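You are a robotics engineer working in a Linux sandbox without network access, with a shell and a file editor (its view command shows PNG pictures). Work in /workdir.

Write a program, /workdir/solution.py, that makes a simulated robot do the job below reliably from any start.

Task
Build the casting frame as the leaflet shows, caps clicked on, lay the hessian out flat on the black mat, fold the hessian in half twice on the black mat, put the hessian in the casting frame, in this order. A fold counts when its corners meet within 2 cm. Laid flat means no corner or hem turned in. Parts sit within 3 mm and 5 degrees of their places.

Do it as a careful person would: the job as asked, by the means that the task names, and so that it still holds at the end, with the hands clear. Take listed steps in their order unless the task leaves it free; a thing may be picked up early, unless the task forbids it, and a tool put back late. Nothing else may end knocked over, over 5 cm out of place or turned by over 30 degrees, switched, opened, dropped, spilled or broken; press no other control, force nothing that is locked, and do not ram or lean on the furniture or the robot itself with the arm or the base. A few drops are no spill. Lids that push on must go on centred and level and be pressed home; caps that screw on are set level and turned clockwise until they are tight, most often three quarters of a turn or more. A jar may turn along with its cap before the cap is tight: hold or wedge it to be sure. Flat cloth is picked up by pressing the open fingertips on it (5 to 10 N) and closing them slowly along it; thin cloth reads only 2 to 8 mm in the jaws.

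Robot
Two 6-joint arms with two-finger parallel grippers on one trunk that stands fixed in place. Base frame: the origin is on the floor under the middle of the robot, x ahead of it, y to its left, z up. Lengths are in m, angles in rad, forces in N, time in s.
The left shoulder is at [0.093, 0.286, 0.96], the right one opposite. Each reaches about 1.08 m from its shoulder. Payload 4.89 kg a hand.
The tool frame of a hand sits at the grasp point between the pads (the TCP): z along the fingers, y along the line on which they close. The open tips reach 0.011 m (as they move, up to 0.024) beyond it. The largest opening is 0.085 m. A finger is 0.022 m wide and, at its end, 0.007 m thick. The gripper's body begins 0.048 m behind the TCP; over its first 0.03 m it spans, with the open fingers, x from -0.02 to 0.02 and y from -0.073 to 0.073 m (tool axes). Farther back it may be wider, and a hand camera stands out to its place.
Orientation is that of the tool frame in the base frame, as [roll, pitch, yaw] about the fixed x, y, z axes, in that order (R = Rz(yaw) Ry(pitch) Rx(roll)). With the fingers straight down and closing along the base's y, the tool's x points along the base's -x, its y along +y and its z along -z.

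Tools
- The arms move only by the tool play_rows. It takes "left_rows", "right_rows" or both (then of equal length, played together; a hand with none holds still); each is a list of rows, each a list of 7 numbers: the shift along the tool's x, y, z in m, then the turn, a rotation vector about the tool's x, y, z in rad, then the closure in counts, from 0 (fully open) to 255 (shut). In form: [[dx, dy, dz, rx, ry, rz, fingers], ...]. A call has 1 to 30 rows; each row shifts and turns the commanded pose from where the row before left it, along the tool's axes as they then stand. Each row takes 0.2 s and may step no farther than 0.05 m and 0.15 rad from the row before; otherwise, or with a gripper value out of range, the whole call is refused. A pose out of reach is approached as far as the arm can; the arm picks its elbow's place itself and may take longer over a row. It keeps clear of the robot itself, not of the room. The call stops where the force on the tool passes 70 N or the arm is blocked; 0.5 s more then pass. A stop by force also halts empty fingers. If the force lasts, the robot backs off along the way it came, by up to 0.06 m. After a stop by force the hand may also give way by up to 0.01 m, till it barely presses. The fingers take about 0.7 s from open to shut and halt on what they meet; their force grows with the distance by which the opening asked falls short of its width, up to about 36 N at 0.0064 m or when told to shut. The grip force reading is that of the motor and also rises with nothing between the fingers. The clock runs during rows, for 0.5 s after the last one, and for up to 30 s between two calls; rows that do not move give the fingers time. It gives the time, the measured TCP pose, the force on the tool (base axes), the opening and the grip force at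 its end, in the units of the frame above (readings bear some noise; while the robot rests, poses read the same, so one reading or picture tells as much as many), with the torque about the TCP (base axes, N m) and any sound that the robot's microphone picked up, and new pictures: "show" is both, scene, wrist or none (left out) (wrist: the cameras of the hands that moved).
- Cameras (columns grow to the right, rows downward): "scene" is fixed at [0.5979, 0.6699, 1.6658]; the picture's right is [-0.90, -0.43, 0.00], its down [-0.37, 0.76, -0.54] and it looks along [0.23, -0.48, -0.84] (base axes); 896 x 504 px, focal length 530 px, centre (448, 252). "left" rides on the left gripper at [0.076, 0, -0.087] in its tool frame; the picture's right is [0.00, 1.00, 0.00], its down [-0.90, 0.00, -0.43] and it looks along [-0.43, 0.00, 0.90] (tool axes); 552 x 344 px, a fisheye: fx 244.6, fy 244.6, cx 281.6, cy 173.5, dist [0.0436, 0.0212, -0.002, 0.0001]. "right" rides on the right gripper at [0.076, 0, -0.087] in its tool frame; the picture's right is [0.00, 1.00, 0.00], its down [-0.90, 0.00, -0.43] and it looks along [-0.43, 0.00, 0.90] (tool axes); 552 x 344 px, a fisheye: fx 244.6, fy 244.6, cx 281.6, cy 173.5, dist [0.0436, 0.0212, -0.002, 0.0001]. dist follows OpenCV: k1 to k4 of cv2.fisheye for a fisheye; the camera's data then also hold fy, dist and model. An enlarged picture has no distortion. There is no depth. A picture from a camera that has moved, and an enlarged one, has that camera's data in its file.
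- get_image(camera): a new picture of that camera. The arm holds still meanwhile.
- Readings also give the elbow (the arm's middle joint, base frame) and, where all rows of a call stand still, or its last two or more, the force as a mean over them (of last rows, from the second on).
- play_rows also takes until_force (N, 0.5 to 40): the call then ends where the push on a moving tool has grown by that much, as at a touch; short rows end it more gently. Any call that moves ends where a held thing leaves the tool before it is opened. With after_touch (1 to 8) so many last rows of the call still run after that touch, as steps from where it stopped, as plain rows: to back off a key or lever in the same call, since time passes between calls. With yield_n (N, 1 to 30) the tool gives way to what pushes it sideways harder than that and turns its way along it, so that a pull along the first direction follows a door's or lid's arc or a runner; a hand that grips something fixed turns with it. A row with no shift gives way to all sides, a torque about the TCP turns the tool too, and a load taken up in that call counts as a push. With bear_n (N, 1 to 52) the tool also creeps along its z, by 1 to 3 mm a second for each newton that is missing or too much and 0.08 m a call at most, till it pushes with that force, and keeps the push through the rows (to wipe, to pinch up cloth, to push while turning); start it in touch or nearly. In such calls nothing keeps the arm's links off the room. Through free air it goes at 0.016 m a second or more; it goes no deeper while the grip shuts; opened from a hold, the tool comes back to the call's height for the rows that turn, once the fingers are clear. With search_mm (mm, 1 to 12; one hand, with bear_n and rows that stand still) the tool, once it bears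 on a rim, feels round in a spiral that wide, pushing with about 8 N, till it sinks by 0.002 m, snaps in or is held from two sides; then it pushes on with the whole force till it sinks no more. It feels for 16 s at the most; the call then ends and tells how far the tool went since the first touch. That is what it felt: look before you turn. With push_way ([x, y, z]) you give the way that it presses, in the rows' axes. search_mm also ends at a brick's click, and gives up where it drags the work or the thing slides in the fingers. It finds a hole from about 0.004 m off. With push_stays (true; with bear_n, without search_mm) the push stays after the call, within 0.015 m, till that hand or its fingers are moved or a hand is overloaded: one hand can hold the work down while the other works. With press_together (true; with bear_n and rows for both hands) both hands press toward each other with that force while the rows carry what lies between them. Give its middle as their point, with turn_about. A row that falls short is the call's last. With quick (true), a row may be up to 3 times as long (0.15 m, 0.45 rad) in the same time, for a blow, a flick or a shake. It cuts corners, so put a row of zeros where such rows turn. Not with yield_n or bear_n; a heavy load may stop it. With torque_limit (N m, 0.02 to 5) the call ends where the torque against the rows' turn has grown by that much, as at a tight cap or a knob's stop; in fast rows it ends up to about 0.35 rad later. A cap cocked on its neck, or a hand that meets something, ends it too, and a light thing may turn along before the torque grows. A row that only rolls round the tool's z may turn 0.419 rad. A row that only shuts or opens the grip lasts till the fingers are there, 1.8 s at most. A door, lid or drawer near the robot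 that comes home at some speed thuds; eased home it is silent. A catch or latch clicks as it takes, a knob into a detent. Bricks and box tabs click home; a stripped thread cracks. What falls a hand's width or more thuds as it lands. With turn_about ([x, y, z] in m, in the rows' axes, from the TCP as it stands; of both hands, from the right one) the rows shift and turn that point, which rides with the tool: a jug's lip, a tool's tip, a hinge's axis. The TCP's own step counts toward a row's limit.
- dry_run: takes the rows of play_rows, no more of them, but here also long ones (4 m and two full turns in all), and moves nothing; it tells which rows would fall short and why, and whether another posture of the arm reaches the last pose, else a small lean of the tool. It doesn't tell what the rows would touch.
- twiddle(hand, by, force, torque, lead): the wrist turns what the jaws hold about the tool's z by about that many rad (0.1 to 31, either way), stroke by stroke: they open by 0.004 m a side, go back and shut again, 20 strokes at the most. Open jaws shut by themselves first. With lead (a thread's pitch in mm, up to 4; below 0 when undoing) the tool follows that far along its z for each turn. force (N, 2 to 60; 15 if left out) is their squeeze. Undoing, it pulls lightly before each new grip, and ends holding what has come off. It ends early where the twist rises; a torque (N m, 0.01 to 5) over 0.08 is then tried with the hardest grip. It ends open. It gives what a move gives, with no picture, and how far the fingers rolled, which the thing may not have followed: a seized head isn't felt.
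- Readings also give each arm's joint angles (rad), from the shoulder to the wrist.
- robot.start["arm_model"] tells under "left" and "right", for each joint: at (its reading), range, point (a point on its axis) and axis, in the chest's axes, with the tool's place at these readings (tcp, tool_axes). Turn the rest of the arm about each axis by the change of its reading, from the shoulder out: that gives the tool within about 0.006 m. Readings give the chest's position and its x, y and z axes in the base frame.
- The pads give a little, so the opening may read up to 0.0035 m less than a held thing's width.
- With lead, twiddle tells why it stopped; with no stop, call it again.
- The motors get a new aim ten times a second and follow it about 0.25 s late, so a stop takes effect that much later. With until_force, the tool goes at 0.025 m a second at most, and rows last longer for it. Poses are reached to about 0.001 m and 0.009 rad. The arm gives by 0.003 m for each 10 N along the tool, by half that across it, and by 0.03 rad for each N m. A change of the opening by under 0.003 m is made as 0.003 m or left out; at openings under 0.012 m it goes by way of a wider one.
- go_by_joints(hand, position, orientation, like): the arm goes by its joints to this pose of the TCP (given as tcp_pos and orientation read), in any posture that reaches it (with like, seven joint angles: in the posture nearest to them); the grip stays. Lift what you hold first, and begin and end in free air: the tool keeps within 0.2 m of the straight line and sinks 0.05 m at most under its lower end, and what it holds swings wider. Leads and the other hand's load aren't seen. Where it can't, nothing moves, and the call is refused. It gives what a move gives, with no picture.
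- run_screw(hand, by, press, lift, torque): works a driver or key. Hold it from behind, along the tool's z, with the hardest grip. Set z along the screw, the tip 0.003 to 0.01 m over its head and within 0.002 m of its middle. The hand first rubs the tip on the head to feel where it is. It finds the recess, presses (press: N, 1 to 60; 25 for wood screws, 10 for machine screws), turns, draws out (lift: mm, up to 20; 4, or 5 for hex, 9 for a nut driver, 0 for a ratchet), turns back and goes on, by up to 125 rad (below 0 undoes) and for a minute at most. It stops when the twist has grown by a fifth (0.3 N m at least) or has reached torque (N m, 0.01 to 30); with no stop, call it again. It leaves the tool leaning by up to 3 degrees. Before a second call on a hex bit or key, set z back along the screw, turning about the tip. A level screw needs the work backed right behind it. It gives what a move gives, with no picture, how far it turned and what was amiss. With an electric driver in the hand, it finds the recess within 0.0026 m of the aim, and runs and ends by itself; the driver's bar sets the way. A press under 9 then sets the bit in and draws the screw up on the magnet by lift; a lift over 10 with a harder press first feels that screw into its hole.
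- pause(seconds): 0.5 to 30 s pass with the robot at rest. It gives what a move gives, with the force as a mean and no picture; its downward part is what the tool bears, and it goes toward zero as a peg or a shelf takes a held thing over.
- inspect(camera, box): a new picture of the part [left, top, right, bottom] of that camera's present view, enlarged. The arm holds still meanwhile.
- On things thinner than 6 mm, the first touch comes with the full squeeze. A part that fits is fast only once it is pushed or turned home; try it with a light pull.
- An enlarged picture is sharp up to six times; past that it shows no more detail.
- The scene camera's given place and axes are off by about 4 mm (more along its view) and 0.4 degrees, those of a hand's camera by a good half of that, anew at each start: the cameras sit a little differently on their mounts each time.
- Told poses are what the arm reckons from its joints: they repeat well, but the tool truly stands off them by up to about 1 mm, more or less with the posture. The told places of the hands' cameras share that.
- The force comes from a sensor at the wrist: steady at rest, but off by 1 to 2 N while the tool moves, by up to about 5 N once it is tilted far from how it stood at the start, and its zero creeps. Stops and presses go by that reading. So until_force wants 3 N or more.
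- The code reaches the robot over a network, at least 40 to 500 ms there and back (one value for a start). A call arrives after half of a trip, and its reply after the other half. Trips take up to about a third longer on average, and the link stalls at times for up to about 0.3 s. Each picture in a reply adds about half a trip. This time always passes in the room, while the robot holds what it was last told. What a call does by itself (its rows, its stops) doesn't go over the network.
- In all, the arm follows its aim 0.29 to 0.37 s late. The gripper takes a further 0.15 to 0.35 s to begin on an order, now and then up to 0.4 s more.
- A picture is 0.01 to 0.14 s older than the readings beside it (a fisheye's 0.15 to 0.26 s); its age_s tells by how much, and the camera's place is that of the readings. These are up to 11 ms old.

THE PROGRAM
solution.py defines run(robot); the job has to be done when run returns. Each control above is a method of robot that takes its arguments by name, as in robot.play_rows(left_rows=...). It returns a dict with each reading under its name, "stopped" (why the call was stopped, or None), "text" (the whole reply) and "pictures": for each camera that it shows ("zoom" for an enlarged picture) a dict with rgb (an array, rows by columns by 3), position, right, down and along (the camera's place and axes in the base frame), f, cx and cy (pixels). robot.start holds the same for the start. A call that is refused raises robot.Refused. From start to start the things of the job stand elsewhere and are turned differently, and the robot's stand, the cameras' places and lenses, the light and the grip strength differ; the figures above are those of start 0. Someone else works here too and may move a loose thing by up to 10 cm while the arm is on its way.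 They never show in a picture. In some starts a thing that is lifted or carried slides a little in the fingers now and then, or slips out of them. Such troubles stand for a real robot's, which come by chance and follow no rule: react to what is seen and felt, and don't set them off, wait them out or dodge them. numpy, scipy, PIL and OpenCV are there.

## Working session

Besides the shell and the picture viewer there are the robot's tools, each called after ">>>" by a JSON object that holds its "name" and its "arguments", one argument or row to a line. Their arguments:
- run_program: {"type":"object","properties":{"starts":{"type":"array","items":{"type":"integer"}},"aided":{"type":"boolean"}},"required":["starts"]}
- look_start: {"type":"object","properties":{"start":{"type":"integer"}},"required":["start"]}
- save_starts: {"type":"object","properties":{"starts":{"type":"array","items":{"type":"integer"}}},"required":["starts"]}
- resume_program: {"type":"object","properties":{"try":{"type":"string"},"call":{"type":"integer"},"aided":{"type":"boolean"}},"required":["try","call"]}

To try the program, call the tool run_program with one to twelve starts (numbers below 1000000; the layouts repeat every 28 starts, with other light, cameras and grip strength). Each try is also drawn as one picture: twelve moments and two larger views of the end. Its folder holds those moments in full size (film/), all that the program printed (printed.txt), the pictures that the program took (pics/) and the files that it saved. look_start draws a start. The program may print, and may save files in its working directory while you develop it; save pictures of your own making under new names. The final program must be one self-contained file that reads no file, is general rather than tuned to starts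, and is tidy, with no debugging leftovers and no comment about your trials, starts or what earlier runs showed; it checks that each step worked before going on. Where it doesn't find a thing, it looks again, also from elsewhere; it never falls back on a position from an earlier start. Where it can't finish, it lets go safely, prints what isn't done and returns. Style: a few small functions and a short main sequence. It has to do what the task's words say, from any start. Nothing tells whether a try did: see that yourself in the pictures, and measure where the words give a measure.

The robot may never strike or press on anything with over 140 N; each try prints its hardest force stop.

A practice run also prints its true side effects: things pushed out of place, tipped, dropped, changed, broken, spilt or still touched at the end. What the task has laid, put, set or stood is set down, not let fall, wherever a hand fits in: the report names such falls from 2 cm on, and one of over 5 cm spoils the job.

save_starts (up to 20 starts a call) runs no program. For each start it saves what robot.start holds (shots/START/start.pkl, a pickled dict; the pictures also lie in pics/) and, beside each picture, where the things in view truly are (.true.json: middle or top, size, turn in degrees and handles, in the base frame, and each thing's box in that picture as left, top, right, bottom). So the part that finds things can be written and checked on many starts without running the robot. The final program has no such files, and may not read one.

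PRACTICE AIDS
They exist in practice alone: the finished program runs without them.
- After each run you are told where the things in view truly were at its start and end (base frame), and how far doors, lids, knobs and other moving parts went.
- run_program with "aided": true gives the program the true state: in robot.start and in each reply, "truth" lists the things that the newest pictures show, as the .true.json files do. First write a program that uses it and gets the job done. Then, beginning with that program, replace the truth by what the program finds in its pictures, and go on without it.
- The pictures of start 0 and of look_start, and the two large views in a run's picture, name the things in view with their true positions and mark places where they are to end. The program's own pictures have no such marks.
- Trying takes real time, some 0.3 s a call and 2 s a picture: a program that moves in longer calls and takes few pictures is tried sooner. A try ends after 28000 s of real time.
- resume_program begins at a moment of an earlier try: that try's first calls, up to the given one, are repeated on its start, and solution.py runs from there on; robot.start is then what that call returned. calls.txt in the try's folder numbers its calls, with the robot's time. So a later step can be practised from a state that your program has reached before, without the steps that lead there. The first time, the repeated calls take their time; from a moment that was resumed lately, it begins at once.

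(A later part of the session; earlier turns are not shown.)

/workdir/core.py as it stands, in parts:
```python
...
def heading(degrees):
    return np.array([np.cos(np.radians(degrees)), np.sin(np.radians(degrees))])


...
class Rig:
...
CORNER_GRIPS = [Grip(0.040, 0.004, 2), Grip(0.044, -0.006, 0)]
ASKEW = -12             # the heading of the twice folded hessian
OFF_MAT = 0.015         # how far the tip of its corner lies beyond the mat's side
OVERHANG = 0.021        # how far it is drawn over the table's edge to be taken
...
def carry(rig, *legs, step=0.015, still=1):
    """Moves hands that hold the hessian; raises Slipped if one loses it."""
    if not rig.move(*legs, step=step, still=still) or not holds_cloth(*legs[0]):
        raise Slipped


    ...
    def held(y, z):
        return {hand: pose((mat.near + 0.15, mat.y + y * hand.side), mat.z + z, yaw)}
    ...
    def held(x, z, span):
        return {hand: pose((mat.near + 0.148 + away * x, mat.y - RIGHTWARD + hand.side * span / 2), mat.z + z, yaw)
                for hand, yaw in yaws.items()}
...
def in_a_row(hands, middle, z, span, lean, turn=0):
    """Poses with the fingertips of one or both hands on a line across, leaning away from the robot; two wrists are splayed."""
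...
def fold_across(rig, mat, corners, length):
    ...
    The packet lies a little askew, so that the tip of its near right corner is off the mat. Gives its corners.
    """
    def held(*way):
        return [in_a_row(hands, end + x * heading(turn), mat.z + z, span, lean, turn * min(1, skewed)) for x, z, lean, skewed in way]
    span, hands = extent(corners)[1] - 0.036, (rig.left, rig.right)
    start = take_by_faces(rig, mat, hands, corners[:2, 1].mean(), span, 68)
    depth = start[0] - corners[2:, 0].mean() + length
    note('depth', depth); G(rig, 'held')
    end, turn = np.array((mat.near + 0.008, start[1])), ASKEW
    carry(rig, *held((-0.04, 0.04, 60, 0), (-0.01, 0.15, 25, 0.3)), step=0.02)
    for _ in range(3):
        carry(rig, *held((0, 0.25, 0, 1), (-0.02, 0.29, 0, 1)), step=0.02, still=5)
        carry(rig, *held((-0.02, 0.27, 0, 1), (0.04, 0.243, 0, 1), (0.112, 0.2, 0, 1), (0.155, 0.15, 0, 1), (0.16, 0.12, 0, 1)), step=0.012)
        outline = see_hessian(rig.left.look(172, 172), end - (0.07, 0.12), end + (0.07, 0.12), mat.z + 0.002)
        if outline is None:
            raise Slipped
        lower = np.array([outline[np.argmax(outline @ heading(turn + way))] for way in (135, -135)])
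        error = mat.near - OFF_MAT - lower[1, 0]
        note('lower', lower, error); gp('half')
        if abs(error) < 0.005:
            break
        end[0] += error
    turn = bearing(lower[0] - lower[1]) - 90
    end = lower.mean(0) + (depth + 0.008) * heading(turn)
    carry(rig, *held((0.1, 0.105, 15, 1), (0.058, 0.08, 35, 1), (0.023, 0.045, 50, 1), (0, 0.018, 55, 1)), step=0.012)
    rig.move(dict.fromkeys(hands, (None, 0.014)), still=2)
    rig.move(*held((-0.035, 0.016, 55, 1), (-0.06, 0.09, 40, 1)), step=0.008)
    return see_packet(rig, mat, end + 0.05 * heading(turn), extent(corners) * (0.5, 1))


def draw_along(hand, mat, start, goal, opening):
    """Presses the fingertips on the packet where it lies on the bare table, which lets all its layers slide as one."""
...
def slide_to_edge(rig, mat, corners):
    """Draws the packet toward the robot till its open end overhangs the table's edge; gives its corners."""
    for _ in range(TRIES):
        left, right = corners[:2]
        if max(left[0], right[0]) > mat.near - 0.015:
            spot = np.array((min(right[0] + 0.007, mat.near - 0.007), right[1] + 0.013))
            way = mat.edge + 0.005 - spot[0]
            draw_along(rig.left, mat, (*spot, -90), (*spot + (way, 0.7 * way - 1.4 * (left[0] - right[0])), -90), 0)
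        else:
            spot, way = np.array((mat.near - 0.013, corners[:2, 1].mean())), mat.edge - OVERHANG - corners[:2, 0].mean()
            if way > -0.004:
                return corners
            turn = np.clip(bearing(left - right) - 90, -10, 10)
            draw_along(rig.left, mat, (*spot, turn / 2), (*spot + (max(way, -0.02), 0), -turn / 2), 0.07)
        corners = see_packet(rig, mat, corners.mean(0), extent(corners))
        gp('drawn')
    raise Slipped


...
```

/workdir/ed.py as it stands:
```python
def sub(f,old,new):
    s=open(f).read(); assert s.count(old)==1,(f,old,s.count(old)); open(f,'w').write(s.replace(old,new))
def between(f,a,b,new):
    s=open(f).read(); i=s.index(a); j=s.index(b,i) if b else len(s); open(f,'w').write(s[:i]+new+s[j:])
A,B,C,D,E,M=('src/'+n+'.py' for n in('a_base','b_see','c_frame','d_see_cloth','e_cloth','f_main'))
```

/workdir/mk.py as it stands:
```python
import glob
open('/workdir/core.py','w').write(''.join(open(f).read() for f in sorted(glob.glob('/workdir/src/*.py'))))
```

```bash
cd /workdir && cat > e_tmp.py <<'E'
from ed import *
sub(E,'ASKEW = -12 ','ASKEW = -27 ')
sub(E,'OFF_MAT = 0.015 ','OFF_MAT = 0.031 ')
sub(E,"np.array((mat.near + 0.008, start[1])), ASKEW","np.array((mat.near + 0.01, mat.y + 0.06)), ASKEW")
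sub(E,"carry(rig, *held((-0.04, 0.04, 60, 0), (-0.01, 0.15, 25, 0.3)), step=0.02)","carry(rig, *[in_a_row(hands, start + (x, 0), mat.z + z, span, lean) for x, z, lean in ((0.01, 0.04, 60), (0.04, 0.15, 25), (0.05, 0.25, 0))],\n          step=0.02)")
sub(E,'''        return [in_a_row(hands, end + x * heading(turn), mat.z + z, span, lean, turn * min(1, skewed)) for x, z, lean, skewed in way]''','''        return [in_a_row(hands, end + x * heading(turn), mat.z + z, span, lean, turn) for x, z, lean in way]''')
sub(E,"held((0, 0.25, 0, 1), (-0.02, 0.29, 0, 1))","held((0, 0.28, 0), (-0.02, 0.29, 0))")
sub(E,"held((-0.02, 0.27, 0, 1), (0.04, 0.243, 0, 1), (0.112, 0.2, 0, 1), (0.155, 0.15, 0, 1), (0.16, 0.12, 0, 1))","held((-0.02, 0.27, 0), (0.04, 0.243, 0), (0.112, 0.2, 0), (0.155, 0.15, 0), (0.16, 0.12, 0))")
sub(E,"held((0.1, 0.105, 15, 1), (0.058, 0.08, 35, 1), (0.023, 0.045, 50, 1), (0, 0.018, 55, 1))","held((0.1, 0.105, 15), (0.058, 0.08, 35), (0.023, 0.045, 50), (0, 0.018, 55))")
sub(E,"held((-0.035, 0.016, 55, 1), (-0.06, 0.09, 40, 1))","held((-0.035, 0.016, 55), (-0.06, 0.09, 40))")
sub(E,"(depth + 0.008)","(depth + 0.013)")
sub(E,'''            spot = np.array((min(right[0] + 0.007, mat.near - 0.007), right[1] + 0.013))
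            way = mat.edge + 0.005 - spot[0]
            draw_along(rig.left, mat, (*spot, -90), (*spot + (way, 0.7 * way - 1.4 * (left[0] - right[0])), -90), 0)
''','''            spot = right + (0.006, 0.004)
            way = mat.edge + 0.003 - spot[0]
            draw_along(rig.left, mat, (*spot, -90), (*spot + (way, 0.7 * way - 1.4 * (left[0] - right[0])), -90), 0)
''')
E
python3 e_tmp.py; python3 mk.py
```

```text
(no output)
```

>>> {"name": "resume_program", "arguments": {
  "try": "115_start116",
  "call": 87,
  "aided": true
}}

```text
start 116: the program ran to its end; ended at 313 s after 59 calls; force stops 0; side effects: none; picture: runs/139_start116/film.png
truly, at the start (base frame, m): long fence middle [0.937, 0.266, 0.759], turned -89.0 degrees; short fence middle [0.994, 0.053, 0.758], turned -89.0 degrees; long fence middle [1.011, 0.34, 0.758], turned -80.0 degrees; short fence middle [1.046, 0.035, 0.758], turned -92.0 degrees; pin cap middle [0.717, 0.454, 0.749], turned 26.0 degrees; pin cap middle [0.734, 0.499, 0.749], turned -10.0 degrees; pin cap middle [0.688, 0.491, 0.749], turned -3.0 degrees; pin cap middle [0.872, 0.452, 0.749], turned 25.0 degrees; hessian middle [0.782, -0.016, 0.759], its own corners [[0.764, 0.093, 0.743], [0.796, -0.004, 0.743], [0.867, -0.114, 0.743], [0.679, -0.031, 0.743]], 35% lying open; black mat top [0.785, -0.015, 0.742], turned -90.0 degrees; casting frame top [0.77, 0.305, 0.761], turned -90.0 degrees; red peg middle [0.79, -0.26, 0.748], turned -95.0 degrees
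truly, at the end (base frame, m): long fence middle [0.937, 0.266, 0.759], turned -89.0 degrees; short fence middle [0.994, 0.053, 0.758], turned -89.0 degrees; long fence middle [1.011, 0.34, 0.758], turned -80.0 degrees; short fence middle [1.046, 0.035, 0.758], turned -92.0 degrees; pin cap middle [0.717, 0.454, 0.749], turned 26.0 degrees; pin cap middle [0.734, 0.499, 0.749], turned -10.0 degrees; pin cap middle [0.688, 0.491, 0.749], turned -3.0 degrees; pin cap middle [0.872, 0.452, 0.749], turned 25.0 degrees; hessian middle [0.771, 0.306, 0.765], its own corners [[0.707, 0.367, 0.762], [0.702, 0.365, 0.762], [0.707, 0.362, 0.765], [0.711, 0.361, 0.768]], 27% lying open; black mat top [0.785, -0.015, 0.742], turned -90.0 degrees; casting frame top [0.77, 0.305, 0.761], turned -90.0 degrees; red peg middle [0.79, -0.26, 0.748], turned -95.0 degrees; yellow peg middle [0.85, -0.26, 0.748], turned -86.0 degrees; casting frame leaflet middle [1.172, 0.227, 0.873], turned -90.0 degrees; grey t-shirt middle [0.894, -0.53, 0.742], its own corners (two of the hem, then the upper outer ends) [[0.634, -0.712, 0.742], [0.634, -0.348, 0.743], [1.021, -0.255, 0.743], [1.021, -0.805, 0.743]], the middle of its top edge [1.118, -0.53, 0.742], 100% lying open
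```

```bash
cd /workdir; d=$(ls -d runs/* | tail -1); grep -v 'REL\|survey' $d/log.txt | cut -c1-190 | tail -n +5
```

```text
[11 p3 55s] GAPS half 01:7 23:3 c [[653, 96, 744], [646, 93, 744], [804, 26, 872], [804, 25, 875]] 0.3400 0.8780
[19 p4 84s] oblong [[ 0.645   0.0982] [ 0.5931 -0.027 ] [ 0.725  -0.0794] [ 0.7827  0.0393]] [0.1459 0.1337] 0.9964 0.0062 0.0069
[19 p4 84s] GAPS fold2 01:7 02:7 03:9 12:5 13:8 23:3 c [[653, 96, 743], [646, 93, 743], [649, 90, 746], [651, 89, 749]] 0.2800 0.7560
[22 p4 92s] pressing L[ 0.5997 -0.0234  0.7666][-90.1  -0.1  -0.3] F[-0.9, 1.0, 5.4] T[-0.06, 0.01, -0.01] w=0.0
[23 p4 103s] drawn L[ 0.5918 -0.0986  0.7655][-90.    0.1   0.4] F[1.0, 1.4, 5.5] T[0.06, 0.03, -0.01] w=0.0
[29 p6 110s] oblong [[ 0.586   0.0356] [ 0.5942 -0.1014] [ 0.7342 -0.0938] [ 0.7342  0.0397]] [0.1442 0.1354] 0.9956 0.0070 0.0016
[29 p6 110s] GAPS drawn 01:7 02:7 03:9 12:5 13:7 23:2 c [[594, 35, 741], [589, 30, 741], [593, 28, 744], [594, 27, 746]] 0.2800 0.7550
[32 p6 117s] pressing L[ 0.6105 -0.033   0.7622][1.8 0.2 0.1] F[-0.1, 0.1, 5.5] T[0.12, 0.11, 0.0] w=0.0698
[33 p6 123s] drawn L[ 0.5915 -0.0331  0.7614][-1.9  0.4  0.1] F[1.8, 0.0, 4.6] T[0.05, 0.02, -0.02] w=0.0698
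[37 p7 127s] oblong [[ 0.5732  0.0356] [ 0.5732 -0.1002] [ 0.7161 -0.1002] [ 0.7217  0.033 ]] [0.1457 0.1345] 0.9955 0.0067 0.0015
[37 p7 127s] GAPS drawn 01:7 02:7 03:9 12:4 13:7 23:4 c [[582, 35, 741], [576, 30, 741], [579, 28, 743], [580, 28, 747]] 0.2800 0.7560
[40 p7 136s] pressing L[ 0.6105 -0.0326  0.7618][ 0.1 -0.   0.4] F[-1.1, 0.0, 5.2] T[0.15, -0.01, 0.02] w=0.0698
[41 p7 140s] drawn L[ 0.6065 -0.0319  0.761 ][-0.   0.2 -0.3] F[2.6, 0.3, 6.3] T[0.14, 0.06, -0.06] w=0.0698
[45 p8 144s] oblong [[ 0.5711  0.0359] [ 0.5711 -0.0998] [ 0.7138 -0.1011] [ 0.7211  0.032 ]] [0.1464 0.1345] 0.9952 0.0068 0.0007
[45 p8 144s] GAPS drawn 01:7 02:9 03:10 12:3 13:7 23:3 c [[581, 36, 740], [575, 31, 740], [576, 29, 743], [577, 28, 746]] 0.2800 0.7560
[49 p8 157s] faces L[ 0.5574 -0.016   0.7458][-91.   85.2  -1.8] F[-0.3, 1.2, 2.0] T[0.03, -0.12, -0.14] w=0.0031
[50 p9 157s] GAPS gripped 01:7 02:10 03:19 12:5 13:17 23:12 c [[581, 36, 741], [575, 31, 741], [576, 28, 745], [578, 26, 757]] 0.2800 0.7570
[53 p10 191s] GAPS hang 01:10 02:9 03:18 12:5 13:16 23:13 c [[852, 369, 963], [852, 365, 973], [853, 362, 969], [866, 358, 968]] 0.0700 0.9740
[55 p11 212s] GAPS down 01:11 02:15 03:33 12:6 13:24 23:18 c [[707, 365, 768], [708, 362, 779], [714, 360, 781], [726, 354, 793]] 0.2700 0.7930
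[59 p12 221s] oblong [[0.7023 0.3677] [0.701  0.2372] [0.8405 0.2372] [0.8439 0.3671]] [0.1406 0.1302] 0.9972 0.0060 0.0058
[59 p12 221s] GAPS frame 01:5 02:5 03:9 12:6 13:11 23:5 c [[707, 367, 762], [702, 365, 762], [707, 362, 765], [711, 361, 768]] 0.2700 0.7760
```

```bash
cd /workdir && wc -l src/*.py && cat src/e_cloth.py
```

```text
  251 src/a_base.py
  172 src/b_see.py
  474 src/c_frame.py
   99 src/d_see_cloth.py
  418 src/e_cloth.py
   47 src/f_main.py
 1461 total


# ---------------------------------------------------------------- handling the hessian

MAT_LOOKOUTS = [pose((0.70, 0.0), 1.02), pose((0.66, 0.1), 1.1), pose((0.66, -0.1), 1.1), pose((0.84, 0.0), 1.1)]
Grip = namedtuple('Grip', 'inside outside tilt')
Corner = namedtuple('Corner', 'tip inward along doubt')         # along: its place on the outline
CORNER_GRIPS = [Grip(0.040, 0.004, 2), Grip(0.044, -0.006, 0)]
ASKEW = -27             # the heading of the twice folded hessian
OFF_MAT = 0.031         # how far the tip of its corner lies beyond the mat's side
OVERHANG = 0.021        # how far it is drawn over the table's edge to be taken
INLAY_GLOW = (-0.1, 0.13, 0)    # what the blue inlay adds to the shades of cloth that lies on it
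RIGHTWARD = 0.035       # the hessian is laid this far right of the mat's middle, where both hands reach it upright


def find_mat(rig, table):
    """Finds the black mat, and on it the colour cast of each hand's camera."""
    def see(picture):
        mat = see_mat(picture, table + MAT[2])
        return [] if mat is None else (mat, colour_cast(picture, mat))
    for hand, other in ((rig.right, rig.left), (rig.left, rig.right)):
        park(other)
        mat, hand.cast = search(hand, see, 'black mat', MAT_LOOKOUTS)
    return mat


def see_on_mat(picture, mat):
    outline = see_hessian(picture, (mat.edge - 0.08, mat.y - 0.24), (mat.near + 0.38, mat.y + 0.195), mat.z + 0.001)
    return [] if outline is None else outline


def survey(rig, mat, middle=None, height=0.3):
    """The hessian's outline, seen from right above it."""
    def see(picture):
        return see_on_mat(picture, mat)
    middle = np.array((mat.near + MAT[0] / 2, mat.y)) if middle is None else middle
    rise(rig.left, mat.z + 0.13)
    park(rig.right)
    for _ in range(3):
        rig.left.go((camera_over(np.r_[middle, mat.z], mat.z + height, 0), OPEN), still=2)
        outline = see(rig.left.look(150, 150))
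        if not len(outline):
            outline = search(rig.left, see, 'hessian', MAT_LOOKOUTS)
        before, middle = middle, (outline.min(0) + outline.max(0)) / 2
        if apart(before, middle) < 0.04:
            break
    note('survey', middle, [(t['own_corners'], t['lies_open'], t['top_z']) for t in truth('hessian')])
    return outline


def holds_cloth(*hands):
    return all(hand.width > 0.0008 for hand in hands)


def carry(rig, *legs, step=0.015, still=1):
    """Moves hands that hold the hessian; raises Slipped if one loses it."""
    if not rig.move(*legs, step=step, still=still) or not holds_cloth(*legs[0]):
        raise Slipped


def touch(rig, spots, opening):
    """Sets the fingertips down on the cloth at {hand: pose}."""
    if not rig.move({hand: (shifted(at, (0, 0, 0.065)), opening) for hand, at in spots.items()},
                    {hand: shifted(at, (0, 0, 0.025)) for hand, at in spots.items()}, still=1):
        raise Slipped
    for hand, at in spots.items():
        hand.feel(shifted(at, (0, 0, -0.016)))


def pinch(rig, hands, force, drift=(0, 0)):
    """Presses the open fingertips on the cloth and closes them along it; tells whether they hold it."""
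    goals = {hand: hand.pose[:2] + drift for hand in hands}
    for _ in range(3):
        if rig.move({hand: (np.r_[goal, hand.pose[2:]], 0) for hand, goal in goals.items()}, jaw=0.003, still=2, bear_n=force):
            break
        for hand in hands:
            hand.opening = hand.width
    rig.move({hand: (shifted(hand.pose, (0, 0, 0.004)), 0) for hand in hands}, still=1)
    note('pinch', *hands)
    return holds_cloth(*hands)


def pinch_edge(hand, mat, point, inward, yaw, grip):
    """Pinches at an edge: one finger stands inside it and the other sweeps in toward it."""
    way, opening = heading(inward), grip.inside + grip.outside
    at = pose(point + way * (grip.inside - opening / 2), mat.z + 0.001, yaw, grip.tilt * way)
    touch(hand.rig, {hand: backed(at, TIP)}, opening)
    return pinch(hand.rig, [hand], 8, way * opening / 2)


def flat_corners(rig, mat, outline):
    """The outline's corners; a second view tells how far each stands off the mat, as the tip of a fold does."""
    rig.left.go(shifted(rig.left.pose, (-0.07, 0.07)), still=2)
    other = see_on_mat(rig.left.look(172, 172), mat)
    other = other if len(other) else outline
    def raised(i):
        return apart(np.roll(outline, 20 - i, 0)[:40, None], other).min(1).max()
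    corners = [Corner(outline[i], inward, i / 1000, raised(i) + 0.0002 * max(0, abs(angle - 92) - 12))
               for i, inward, angle in sharp_corners(outline) if outline[i, 0] > mat.edge + 0.005]
    return sorted(corners, key=lambda corner: corner.doubt)


def hem_ends(corners, outline, held):
    """The two corners, for the left and the right hand, that are likeliest the ends of one hem; or None.

    Corners that last hung free are truer than those at the places where the hessian was held.
    """
    def doubt(pair):
        arcs = np.array([1, -1]) * (pair[1].along - pair[0].along) % (len(outline) / 1000)
        return np.abs(arcs - HESSIAN.mean()).min() + sum(
            8 * end.doubt + 0.12 * any(apart(end.tip, place) < 0.08 for place in held) for end in pair)
    pairs = [(left, right) for left, right in itertools.permutations(corners, 2)
             if apart(left.tip, right.tip) > 0.18 and left.tip[1] > right.tip[1] + 0.07]
    note('pairs', [(p[0].tip.round(2), p[1].tip.round(2), round(doubt(p), 3)) for p in sorted(pairs, key=doubt)[:3]])
    return min(pairs, key=doubt, default=None)


def take_corner(hand, mat, corner, turn):
    """Pinches a corner so that the wrist can then make a turn; gives the yaw after it."""
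    yaw = nearest(corner.inward - 90, np.clip(-70 * hand.side - turn / 2, -60, 55))
    if hand.go(pose(corner.tip + (0, 0.08 * hand.side), mat.z + 0.14, yaw), pose(corner.tip, mat.z + 0.12, yaw)):
        for grip in (CORNER_GRIPS * 2)[hand.side > 0:]:
            if pinch_edge(hand, mat, corner.tip, corner.inward, yaw, grip):
                return yaw + turn
            hand.grip(0.03)
    raise Slipped


def smooth_off(rig, outward):
    """Sets the held corners down and strokes them out as the jaws open; outward is {hand: direction}."""
    for hand in outward:
        hand.feel(shifted(hand.pose, (0, 0, -0.02)))
    rig.move({hand: (shifted(hand.pose, 0.022 * way), 0.044) for hand, way in outward.items()}, jaw=0.003, bear_n=5, still=1)
    rig.move(*[{hand: shifted(hand.pose, (*out * way, up)) for hand, way in outward.items()}
               for out, up in ((0, 0.008), (0.035, 0.008), (0.035, 0.05))], step=0.012)


def shake_out(hand, mat, yaw):
    """Lifts the hessian in one hand and lays it down along the mat, which brings out its corners."""
    def held(y, z):
        return {hand: pose((mat.near + 0.15, mat.y + y * hand.side), mat.z + z, yaw)}
    carry(hand.rig, {hand: shifted(hand.pose, (0, 0, max(0, mat.z + 0.22 - hand.pose[2])))}, held(-0.15, 0.42), step=0.025, still=4)
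    carry(hand.rig, *[held(*at) for at in ((-0.14, 0.37), (-0.08, 0.33), (0, 0.25), (0.07, 0.16), (0.11, 0.08), (0.125, 0.033))])
    smooth_off(hand.rig, {hand: heading(90 * hand.side)})


def let_go(rig, mat):
    """Lays down on the mat whatever cloth a hand still holds aloft, and takes the hands away."""
    hands = sorted((rig.left, rig.right), key=holds_cloth, reverse=True)
    aloft = [hand for hand in hands if hand.opening < 0.003 and holds_cloth(hand) and hand.pose[2] > mat.z + 0.06][:1]
    for hand in hands:
        if hand not in aloft:
            hand.grip(max(hand.width, 0.025))
            park(hand)
    for hand in aloft:
        with suppress(Slipped):
            shake_out(hand, mat, hand.pose[3])
        park(hand)


def spread(rig, mat, left, right, middle):
    """Lifts the hessian by two corners, draws their hem taut and lays it down, the same face up; gives where it was held."""
    hem = bearing(right.tip - left.tip)
    away = np.sign((middle - left.tip) @ heading(hem + 90))
    inward = {hand: -hand.side * (90 - 45 * away) for hand in (rig.right, rig.left)}
    yaws = {hand: take_corner(hand, mat, corner, nearest(inward[hand] - corner.inward, -90 - hem, 360))
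            for hand, corner in ((rig.right, right), (rig.left, left))}
    def held(x, z, span):
        return {hand: pose((mat.near + 0.148 + away * x, mat.y - RIGHTWARD + hand.side * span / 2), mat.z + z, yaw)
                for hand, yaw in yaws.items()}
    high = held(0, 0.33, 0.18)
    carry(rig, {hand: np.r_[((2 * hand.pose + at) / 3)[:2], mat.z + 0.18, ((hand.pose + at) / 2)[3:]] for hand, at in high.items()},
          high, step=0.025)
    rig.move(held(0, 0.33, 0.34), step=0.003, until_force=4.5)
    span = apart(rig.left.pose, rig.right.pose) - 0.006
    note('taut', span, *yaws)
    carry(rig, held(0.192, 0.29, span), step=0.02, still=4)
    carry(rig, *[held(x, z, span) for x, z in ((0.187, 0.26), (0.127, 0.238), (0.067, 0.208), (0, 0.163), (-0.058, 0.113),
                                               (-0.088, 0.068), (-0.098, 0.033))], step=0.014)
    smooth_off(rig, {hand: -heading(way) for hand, way in inward.items()})
    return list(held(-0.11, 0, span + 0.02).values())


def tug(rig, mat, corners, shifts):
    """Presses on corners and draws them along the mat; shifts is {hand: (corner's index, shift)}."""
    inward = {hand: unit(corners.mean(0) - corners[i]) for hand, (i, _) in shifts.items()}
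    spots = {hand: pose(corners[i] + 0.025 * inward[hand], mat.z + TIP, -90 * hand.side) for hand, (i, _) in shifts.items()}
    rig.move({hand: (shifted(at, (0, 0.03 * hand.side, 0.1)), 0) for hand, at in spots.items()},
             {hand: shifted(at, (0, 0, 0.006)) for hand, at in spots.items()}, still=1)
    rig.move(dict.fromkeys(spots), still=6, bear_n=5)
    note('press', *spots)
    rig.move({hand: shifted(hand.pose, by) for hand, (_, by) in shifts.items()}, step=0.003, bear_n=5, still=2)
    note('drawn', *spots)
    rig.move({hand: shifted(hand.pose, (0, 0, 0.05)) for hand in spots})


def square_up(rig, mat, outline):
    """Draws the nearly flat hessian smooth toward the robot, then tugs it till its diagonals are alike."""
    corners = quadrangle(outline)
    tug(rig, mat, corners, {hand: (i, (min(mat.near + 0.008 - corners[i, 0], -0.004), 0.002 * hand.side))
                            for i, hand in enumerate((rig.left, rig.right))})
    for left in range(3, -1, -1):
        outline = survey(rig, mat)
        corners = quadrangle(outline)
        ways = [unit(corners[i] - corners[i - 2]) for i in (0, 3)]
        skew = np.ptp(outline @ ways[1]) - np.ptp(outline @ ways[0]) + 0.002
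        note('skew', skew, diag_truth())
        if abs(skew) < 0.005 or not left or not is_oblong(outline, HESSIAN, 0.02, 0.02):
            return outline
        shift = (0.003 + abs(skew) / 2) * ways[int(skew < 0)]
        tug(rig, mat, corners, {rig.left: (0 if skew > 0 else 3, shift), rig.right: (2 if skew > 0 else 1, -shift)})


def lay_out(rig, mat):
    """Lays the hessian out flat on the mat; gives its corners."""
    held = []
    for _ in range(4 * TRIES):
        outline = survey(rig, mat)
        if is_oblong(outline, HESSIAN, 0.03, 0.03):
            outline = square_up(rig, mat, outline)
            if is_oblong(outline, HESSIAN, 0.01, 0.009) and not is_puckered(rig.left.look(150, 150), outline, mat.z):
                return quadrangle(outline)
        corners = flat_corners(rig, mat, outline)
        ends, held = hem_ends(corners, outline, held), []
        note('corners', [(c.tip.round(3), round(c.doubt, 4)) for c in corners]); gp('lay')
        park(rig.left)
        try:
            if ends:
                held = spread(rig, mat, *ends, outline.mean(0))
            elif corners:
                hand = rig.left if corners[0].tip[1] > mat.y else rig.right
                shake_out(hand, mat, take_corner(hand, mat, corners[0], nearest(-90 * hand.side - corners[0].inward, 0, 360)))
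        except Slipped:
            note('SLIPPED lay')
            let_go(rig, mat)
    raise Stuck('the hessian would not lie flat')


def fold_lengthwise(rig, mat, corners):
    """Lifts the hessian by its middle line and lays it down doubled, its near end a little over the table's edge."""
    near, far = corners[:2].mean(0), corners[2:].mean(0)
    yaw, hands = bearing(far - near), (rig.left, rig.right)
    spots = {hand: pose(end + 0.028 * hand.side * heading(yaw), mat.z + TIP, yaw) for hand, end in zip(hands, (near, far))}
    rig.left.go(shifted(spots[rig.left], (-0.03, 0.06, 0.12)))
    rig.right.go(shifted(spots[rig.right], (-0.03, -0.12, 0.12)))
    for _ in range(3):
        touch(rig, spots, 0.05)
        pinch(rig, list(spots), 8)
        spots = {hand: at for hand, at in spots.items() if not holds_cloth(hand)}
        if not spots:
            break
    else:
        raise Slipped
    span, y = apart(rig.left.pose, rig.right.pose), mat.y - 0.08
    def held(x, dy, z, lean=0):
        return {hand: pose((x + span * (hand is rig.right), y + dy), mat.z + z, 0, (0, lean)) for hand in hands}
    x, x_edge = mat.near + 0.04, mat.edge + 0.0005
    carry(rig, {hand: shifted(hand.pose, (0, 0, 0.12)) for hand in hands}, held(x, 0.14, 0.153), still=2)
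    carry(rig, held(x, 0.13, 0.133), held(x, 0.08, 0.093, 10), held(x, 0.03, 0.055, 25), held(x, 0.01, 0.033, 35), held(x, 0, 0.031, 35))
    carry(rig, held(x_edge, 0, 0.031, 35), step=0.012)
    rig.move({hand: (None, 0.025) for hand in hands}, still=2)
    rig.move(held(x_edge, -0.03, 0.058, 35), held(x_edge, -0.03, 0.12))
    size = extent(corners) * (1, 0.5)
    outline = survey(rig, mat, np.array((mat.edge + 0.11, y + 0.08)), 0.26)
    if not is_oblong(outline, size, 0.012, 0.03):
        raise Slipped
    return quadrangle(outline)


def in_a_row(hands, middle, z, span, lean, turn=0):
    """Poses with the fingertips of one or both hands on a line across, leaning away from the robot; two wrists are splayed."""
    poses = {}
    for hand in hands:
        yaw, out = -90 * hand.side, hand.side * (len(hands) - 1)
        tool = Rotation.from_euler('xyz', (-12 * out, -lean, turn), degrees=True).as_matrix() @ axes(pose((0, 0), 0, yaw))
        poses[hand] = pose_with(np.r_[middle[:2] + out * span / 2 * heading(turn + 90), z] - TIP * tool[:, 2], tool, yaw)
    return poses


def take_by_faces(rig, mat, hands, y, span, lean, turn=0):
    """Closes the jaws on cloth that overhangs the table's edge, one finger under and one over it; gives where.

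    The lower finger draws back as it rises, so that it swings the drooping hem out and does not meet it edge on.
    """
    place = np.array((mat.edge - 0.009 - 0.014 * abs(heading(turn)[1]), y))
    def jaws(out, z, opening):
        middle = place + (opening * (0.1 + heading(lean)[0] / 2) - out, 0)
        return {hand: (at, opening) for hand, at in in_a_row(hands, middle, mat.z + z, span, lean, turn).items()}
    around = jaws(0.001, -0.003, 0.06)
    behind = {hand: backed(at, 0.055) for hand, (at, _) in around.items()}
    above = {hand: (at, 0.06) for hand, at in in_a_row(hands, place - (0.06, 0), mat.z + 0.13, span + 0.1, 40).items()}
    if rig.move(above, behind, still=1) and rig.move(around, step=0.015, still=1):
        for _ in range(3):
            rig.move(jaws(0.002, 0, 0.04), jaws(0.008, 0.008, 0.02), jaw=0.006, still=1)
            rig.move(jaws(0, 0.005, 0.014), jaws(0, 0.001, 0), step=0.003, jaw=0.005, still=3)
            note('faces', *hands)
            if all(0.0008 < hand.width < 0.009 for hand in hands):
                return place
    rig.move(dict.fromkeys(hands, (None, 0.03)), still=2)
    rig.move(behind, above, step=0.02)
    raise Slipped


def see_packet(rig, mat, middle, size):
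    """The corners of the twice folded hessian."""
    outline = survey(rig, mat, middle, 0.19)
    if not is_oblong(outline, size, 0.015, 0.02):
        raise Slipped
    return quadrangle(outline)


def fold_across(rig, mat, corners, length):
    """Hangs the strip up by its overhanging end, lays half of it down and brings the held end back onto the free one.

    The packet lies a little askew, so that the tip of its near right corner is off the mat. Gives its corners.
    """
    def held(*way):
        return [in_a_row(hands, end + x * heading(turn), mat.z + z, span, lean, turn) for x, z, lean in way]
    span, hands = extent(corners)[1] - 0.036, (rig.left, rig.right)
    start = take_by_faces(rig, mat, hands, corners[:2, 1].mean(), span, 68)
    depth = start[0] - corners[2:, 0].mean() + length
    note('depth', depth); G(rig, 'held')
    end, turn = np.array((mat.near + 0.01, mat.y + 0.06)), ASKEW
    carry(rig, *[in_a_row(hands, start + (x, 0), mat.z + z, span, lean) for x, z, lean in ((0.01, 0.04, 60), (0.04, 0.15, 25), (0.05, 0.25, 0))],
          step=0.02)
    for _ in range(3):
        carry(rig, *held((0, 0.28, 0), (-0.02, 0.29, 0)), step=0.02, still=5)
        carry(rig, *held((-0.02, 0.27, 0), (0.04, 0.243, 0), (0.112, 0.2, 0), (0.155, 0.15, 0), (0.16, 0.12, 0)), step=0.012)
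        outline = see_hessian(rig.left.look(172, 172), end - (0.07, 0.12), end + (0.07, 0.12), mat.z + 0.002)
        if outline is None:
            raise Slipped
        lower = np.array([outline[np.argmax(outline @ heading(turn + way))] for way in (135, -135)])
        error = mat.near - OFF_MAT - lower[1, 0]
        note('lower', lower, error); gp('half')
        if abs(error) < 0.005:
            break
        end[0] += error
    turn = bearing(lower[0] - lower[1]) - 90
    end = lower.mean(0) + (depth + 0.013) * heading(turn)
    carry(rig, *held((0.1, 0.105, 15), (0.058, 0.08, 35), (0.023, 0.045, 50), (0, 0.018, 55)), step=0.012)
    rig.move(dict.fromkeys(hands, (None, 0.014)), still=2)
    rig.move(*held((-0.035, 0.016, 55), (-0.06, 0.09, 40)), step=0.008)
    return see_packet(rig, mat, end + 0.05 * heading(turn), extent(corners) * (0.5, 1))


def draw_along(hand, mat, start, goal, opening):
    """Presses the fingertips on the packet where it lies on the bare table, which lets all its layers slide as one."""
    touch(hand.rig, {hand: pose(start, mat.z + TIP, start[2])}, opening)
    hand.go(None, still=3, bear_n=6)
    note('pressing', hand)
    hand.go(pose(goal, hand.pose[2], goal[2]), step=0.004, turn=2, still=1, bear_n=6)
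    note('drawn', hand)
    rise(hand, mat.z + 0.06)


def slide_to_edge(rig, mat, corners):
    """Draws the packet toward the robot till its open end overhangs the table's edge; gives its corners."""
    for _ in range(TRIES):
        left, right = corners[:2]
        if max(left[0], right[0]) > mat.near - 0.015:
            spot = right + (0.006, 0.004)
            way = mat.edge + 0.003 - spot[0]
            draw_along(rig.left, mat, (*spot, -90), (*spot + (way, 0.7 * way - 1.4 * (left[0] - right[0])), -90), 0)
        else:
            spot, way = np.array((mat.near - 0.013, corners[:2, 1].mean())), mat.edge - OVERHANG - corners[:2, 0].mean()
            if way > -0.004:
                return corners
            turn = np.clip(bearing(left - right) - 90, -10, 10)
            draw_along(rig.left, mat, (*spot, turn / 2), (*spot + (max(way, -0.02), 0), -turn / 2), 0.07)
        corners = see_packet(rig, mat, corners.mean(0), extent(corners))
        gp('drawn')
    raise Slipped


def see_in_frame(hand, frame):
    """The outline of what hessian lies between the fences, or None."""
    floor = frame.table + INLAY_TOP
    hand.go((camera_over(np.r_[frame.centre, floor], floor + 0.185, 0), OPEN), still=2)
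    picture = hand.look(130, 130)
    return see_hessian({**picture, 'cast': hand.cast + INLAY_GLOW}, frame.centre - INLAY, frame.centre + INLAY, floor + 0.005)


def fetch_back(rig, mat, frame):
    """Brings the hessian back onto the mat if it lies in the frame."""
    hand = rig.left
    for _ in range(TRIES):
        outline = see_in_frame(hand, frame)
        if outline is None:
            return
        spot = np.clip(outline.mean(0), frame.centre - INLAY + 0.04, frame.centre + INLAY - 0.04)
        with suppress(Slipped):
            touch(rig, {hand: pose(spot, frame.table + INLAY_TOP + 0.005 + TIP, -90)}, 0.05)
            if pinch(rig, [hand], 8):
                carry(rig, {hand: shifted(hand.pose, (0, 0, 0.3))})
        let_go(rig, mat)


def put_in_frame(rig, mat, corners, frame):
    """Takes the packet by its overhanging hems and lays it in the frame."""
    hand = rig.left
    near, far = corners[:2].mean(0), corners[2:].mean(0)
    turn = np.clip(bearing(far - near), -20, 20)
    start = take_by_faces(rig, mat, [hand], near[1] + 0.016 + (mat.edge - 0.01 - near[0]) * np.tan(np.radians(turn)), 0, 85, turn)
    G(rig, 'gripped')
    carry(rig, *[in_a_row([hand], start + x * heading(turn), mat.z + z, 0, lean, turn)
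                 for x, z, lean in ((0.008, 0.035, 62), (0.043, 0.095, 25), (0.078, 0.15, 0), (0.09, 0.22, 0))])
    def held(x, height, lean=0):
        return in_a_row([hand], on_frame(frame, x, 0.014, 0), frame.table + INLAY_TOP + height, 0, lean)
    carry(rig, held(0.078, 0.205), step=0.02, still=4)
    G(rig, 'hang')
    carry(rig, *[held(*at) for at in ((0.078, 0.128), (0.056, 0.113), (0.024, 0.096), (-0.01, 0.07, 8), (-0.034, 0.04, 16), (-0.047, 0.014, 20))],
          step=0.012)
    G(rig, 'down')
    hand.go((shifted(hand.pose, (-0.006, 0)), 0.018), still=2)
    hand.go(shifted(hand.pose, (-0.012, 0, 0.02)), shifted(hand.pose, (-0.02, 0, 0.1)), step=0.012)
    outline = see_in_frame(hand, frame)
    if outline is None or not is_oblong(outline, extent(corners), 0.012, 0.015):
        raise Slipped
```

```bash
cd /workdir && cat src/f_main.py && cat drv_cloth1.py drv_once.py drv_full.py && cat final.py mk.py ed.py
```

```text
# ---------------------------------------------------------------- the job

def fold_into_frame(rig, mat, frame):
    """Lays the hessian out, folds it twice and puts it in the frame; starts over if it slips."""
    for attempt in range(TRIES):
        try:
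            if attempt:
                fetch_back(rig, mat, frame)
            flat = lay_out(rig, mat)
            gp('flat')
            strip = fold_lengthwise(rig, mat, flat)
            gp('fold1')
            packet = fold_across(rig, mat, strip, HESSIAN[np.abs(HESSIAN - extent(flat)[0]).argmin()])
            gp('fold2')
            return put_in_frame(rig, mat, slide_to_edge(rig, mat, packet), frame)
        except Slipped:
            import traceback; note('SLIPPED', traceback.format_exc()[-400:])
            let_go(rig, mat)
    raise Stuck('the hessian kept slipping')


def withdraw(hand):
    """Sets down whatever the hand still holds and takes the hand away."""
    if hand.opening < 0.003 and hand.width > 0.0008:
        hand.feel(np.r_[hand.pose[:2], TABLE + TIP, hand.pose[3:]])
        hand.grip(hand.width + 0.02, jaw=0.004)
    park(hand)


def run(robot):
    rig = rig_for(robot)
    to_do = ['build the casting frame', 'lay out and fold the hessian and put it in the frame']
    try:
        park(rig.right)
        frame = find_frame(rig.left)
        mat = find_mat(rig, frame.table)
        note('state', save_state(rig, frame, mat))
        build_frame(rig, frame, mat.edge)
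        to_do.pop(0)
        fold_into_frame(rig, mat, frame)
        gp('frame')
    except (Stuck, robot.Refused) as trouble:
        print(f'Not done: {"; ".join(to_do)} ({trouble}).')
    withdraw(rig.left)
    withdraw(rig.right)
import sys; sys.path.insert(0,'/workdir')
import dev, core
core.build_frame=lambda *a:None
whole=core.fold_into_frame
def once(*a):
    core.TRIES=1; whole(*a)
core.fold_into_frame=once
def run(robot):
    core.run(robot)
import sys; sys.path.insert(0,'/workdir')
import dev, core
whole=core.fold_into_frame; lay=core.lay_out
def once(*a):
    core.TRIES=1; whole(*a)
def lay2(*a):
    core.TRIES=2; return lay(*a)
core.fold_into_frame=once; core.lay_out=lay2
def run(robot):
    core.run(robot)
import sys; sys.path.insert(0,'/workdir')
import dev, core
def run(robot):
    core.run(robot)
"""strips the development statements from src/*.py and writes the self-contained solution.py"""
import ast,glob,sys,re
text=''.join(open(f).read() for f in sorted(glob.glob('/workdir/src/*.py'))).replace('rig_for(robot)','Rig(robot)')
def dev(n):
    if isinstance(n,ast.Import): return n.names[0].name=='traceback'
    if not isinstance(n,ast.Expr): return False
    v=n.value.body if isinstance(n.value,ast.IfExp) else n.value
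    return isinstance(v,ast.Call) and isinstance(v.func,ast.Name) and v.func.id in('note','gp','G')
lines=text.split('\n'); drop=set(); keep=set()
for n in ast.walk(ast.parse(text)):
    if isinstance(n,ast.stmt):
        (drop.update(range(n.lineno,n.end_lineno+1)) if dev(n) else keep.add(n.lineno))
    if getattr(n,'orelse',None) and isinstance(n.orelse,list) and all(map(dev,n.orelse)): drop.add(n.orelse[0].lineno-1)
assert not drop&keep,drop&keep
out='\n'.join(l for i,l in enumerate(lines,1) if i not in drop)
ast.parse(out); assert not re.search(r'\b(note|gp|G|truth|diag_truth|save_state|traceback)\(',out)
open(sys.argv[1] if len(sys.argv)>1 else '/workdir/solution.py','w').write(out); print(len(out.split('\n')),'lines')
import glob
open('/workdir/core.py','w').write(''.join(open(f).read() for f in sorted(glob.glob('/workdir/src/*.py'))))
def sub(f,old,new):
    s=open(f).read(); assert s.count(old)==1,(f,old,s.count(old)); open(f,'w').write(s.replace(old,new))
def between(f,a,b,new):
    s=open(f).read(); i=s.index(a); j=s.index(b,i) if b else len(s); open(f,'w').write(s[:i]+new+s[j:])
A,B,C,D,E,M=('src/'+n+'.py' for n in('a_base','b_see','c_frame','d_see_cloth','e_cloth','f_main'))
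```

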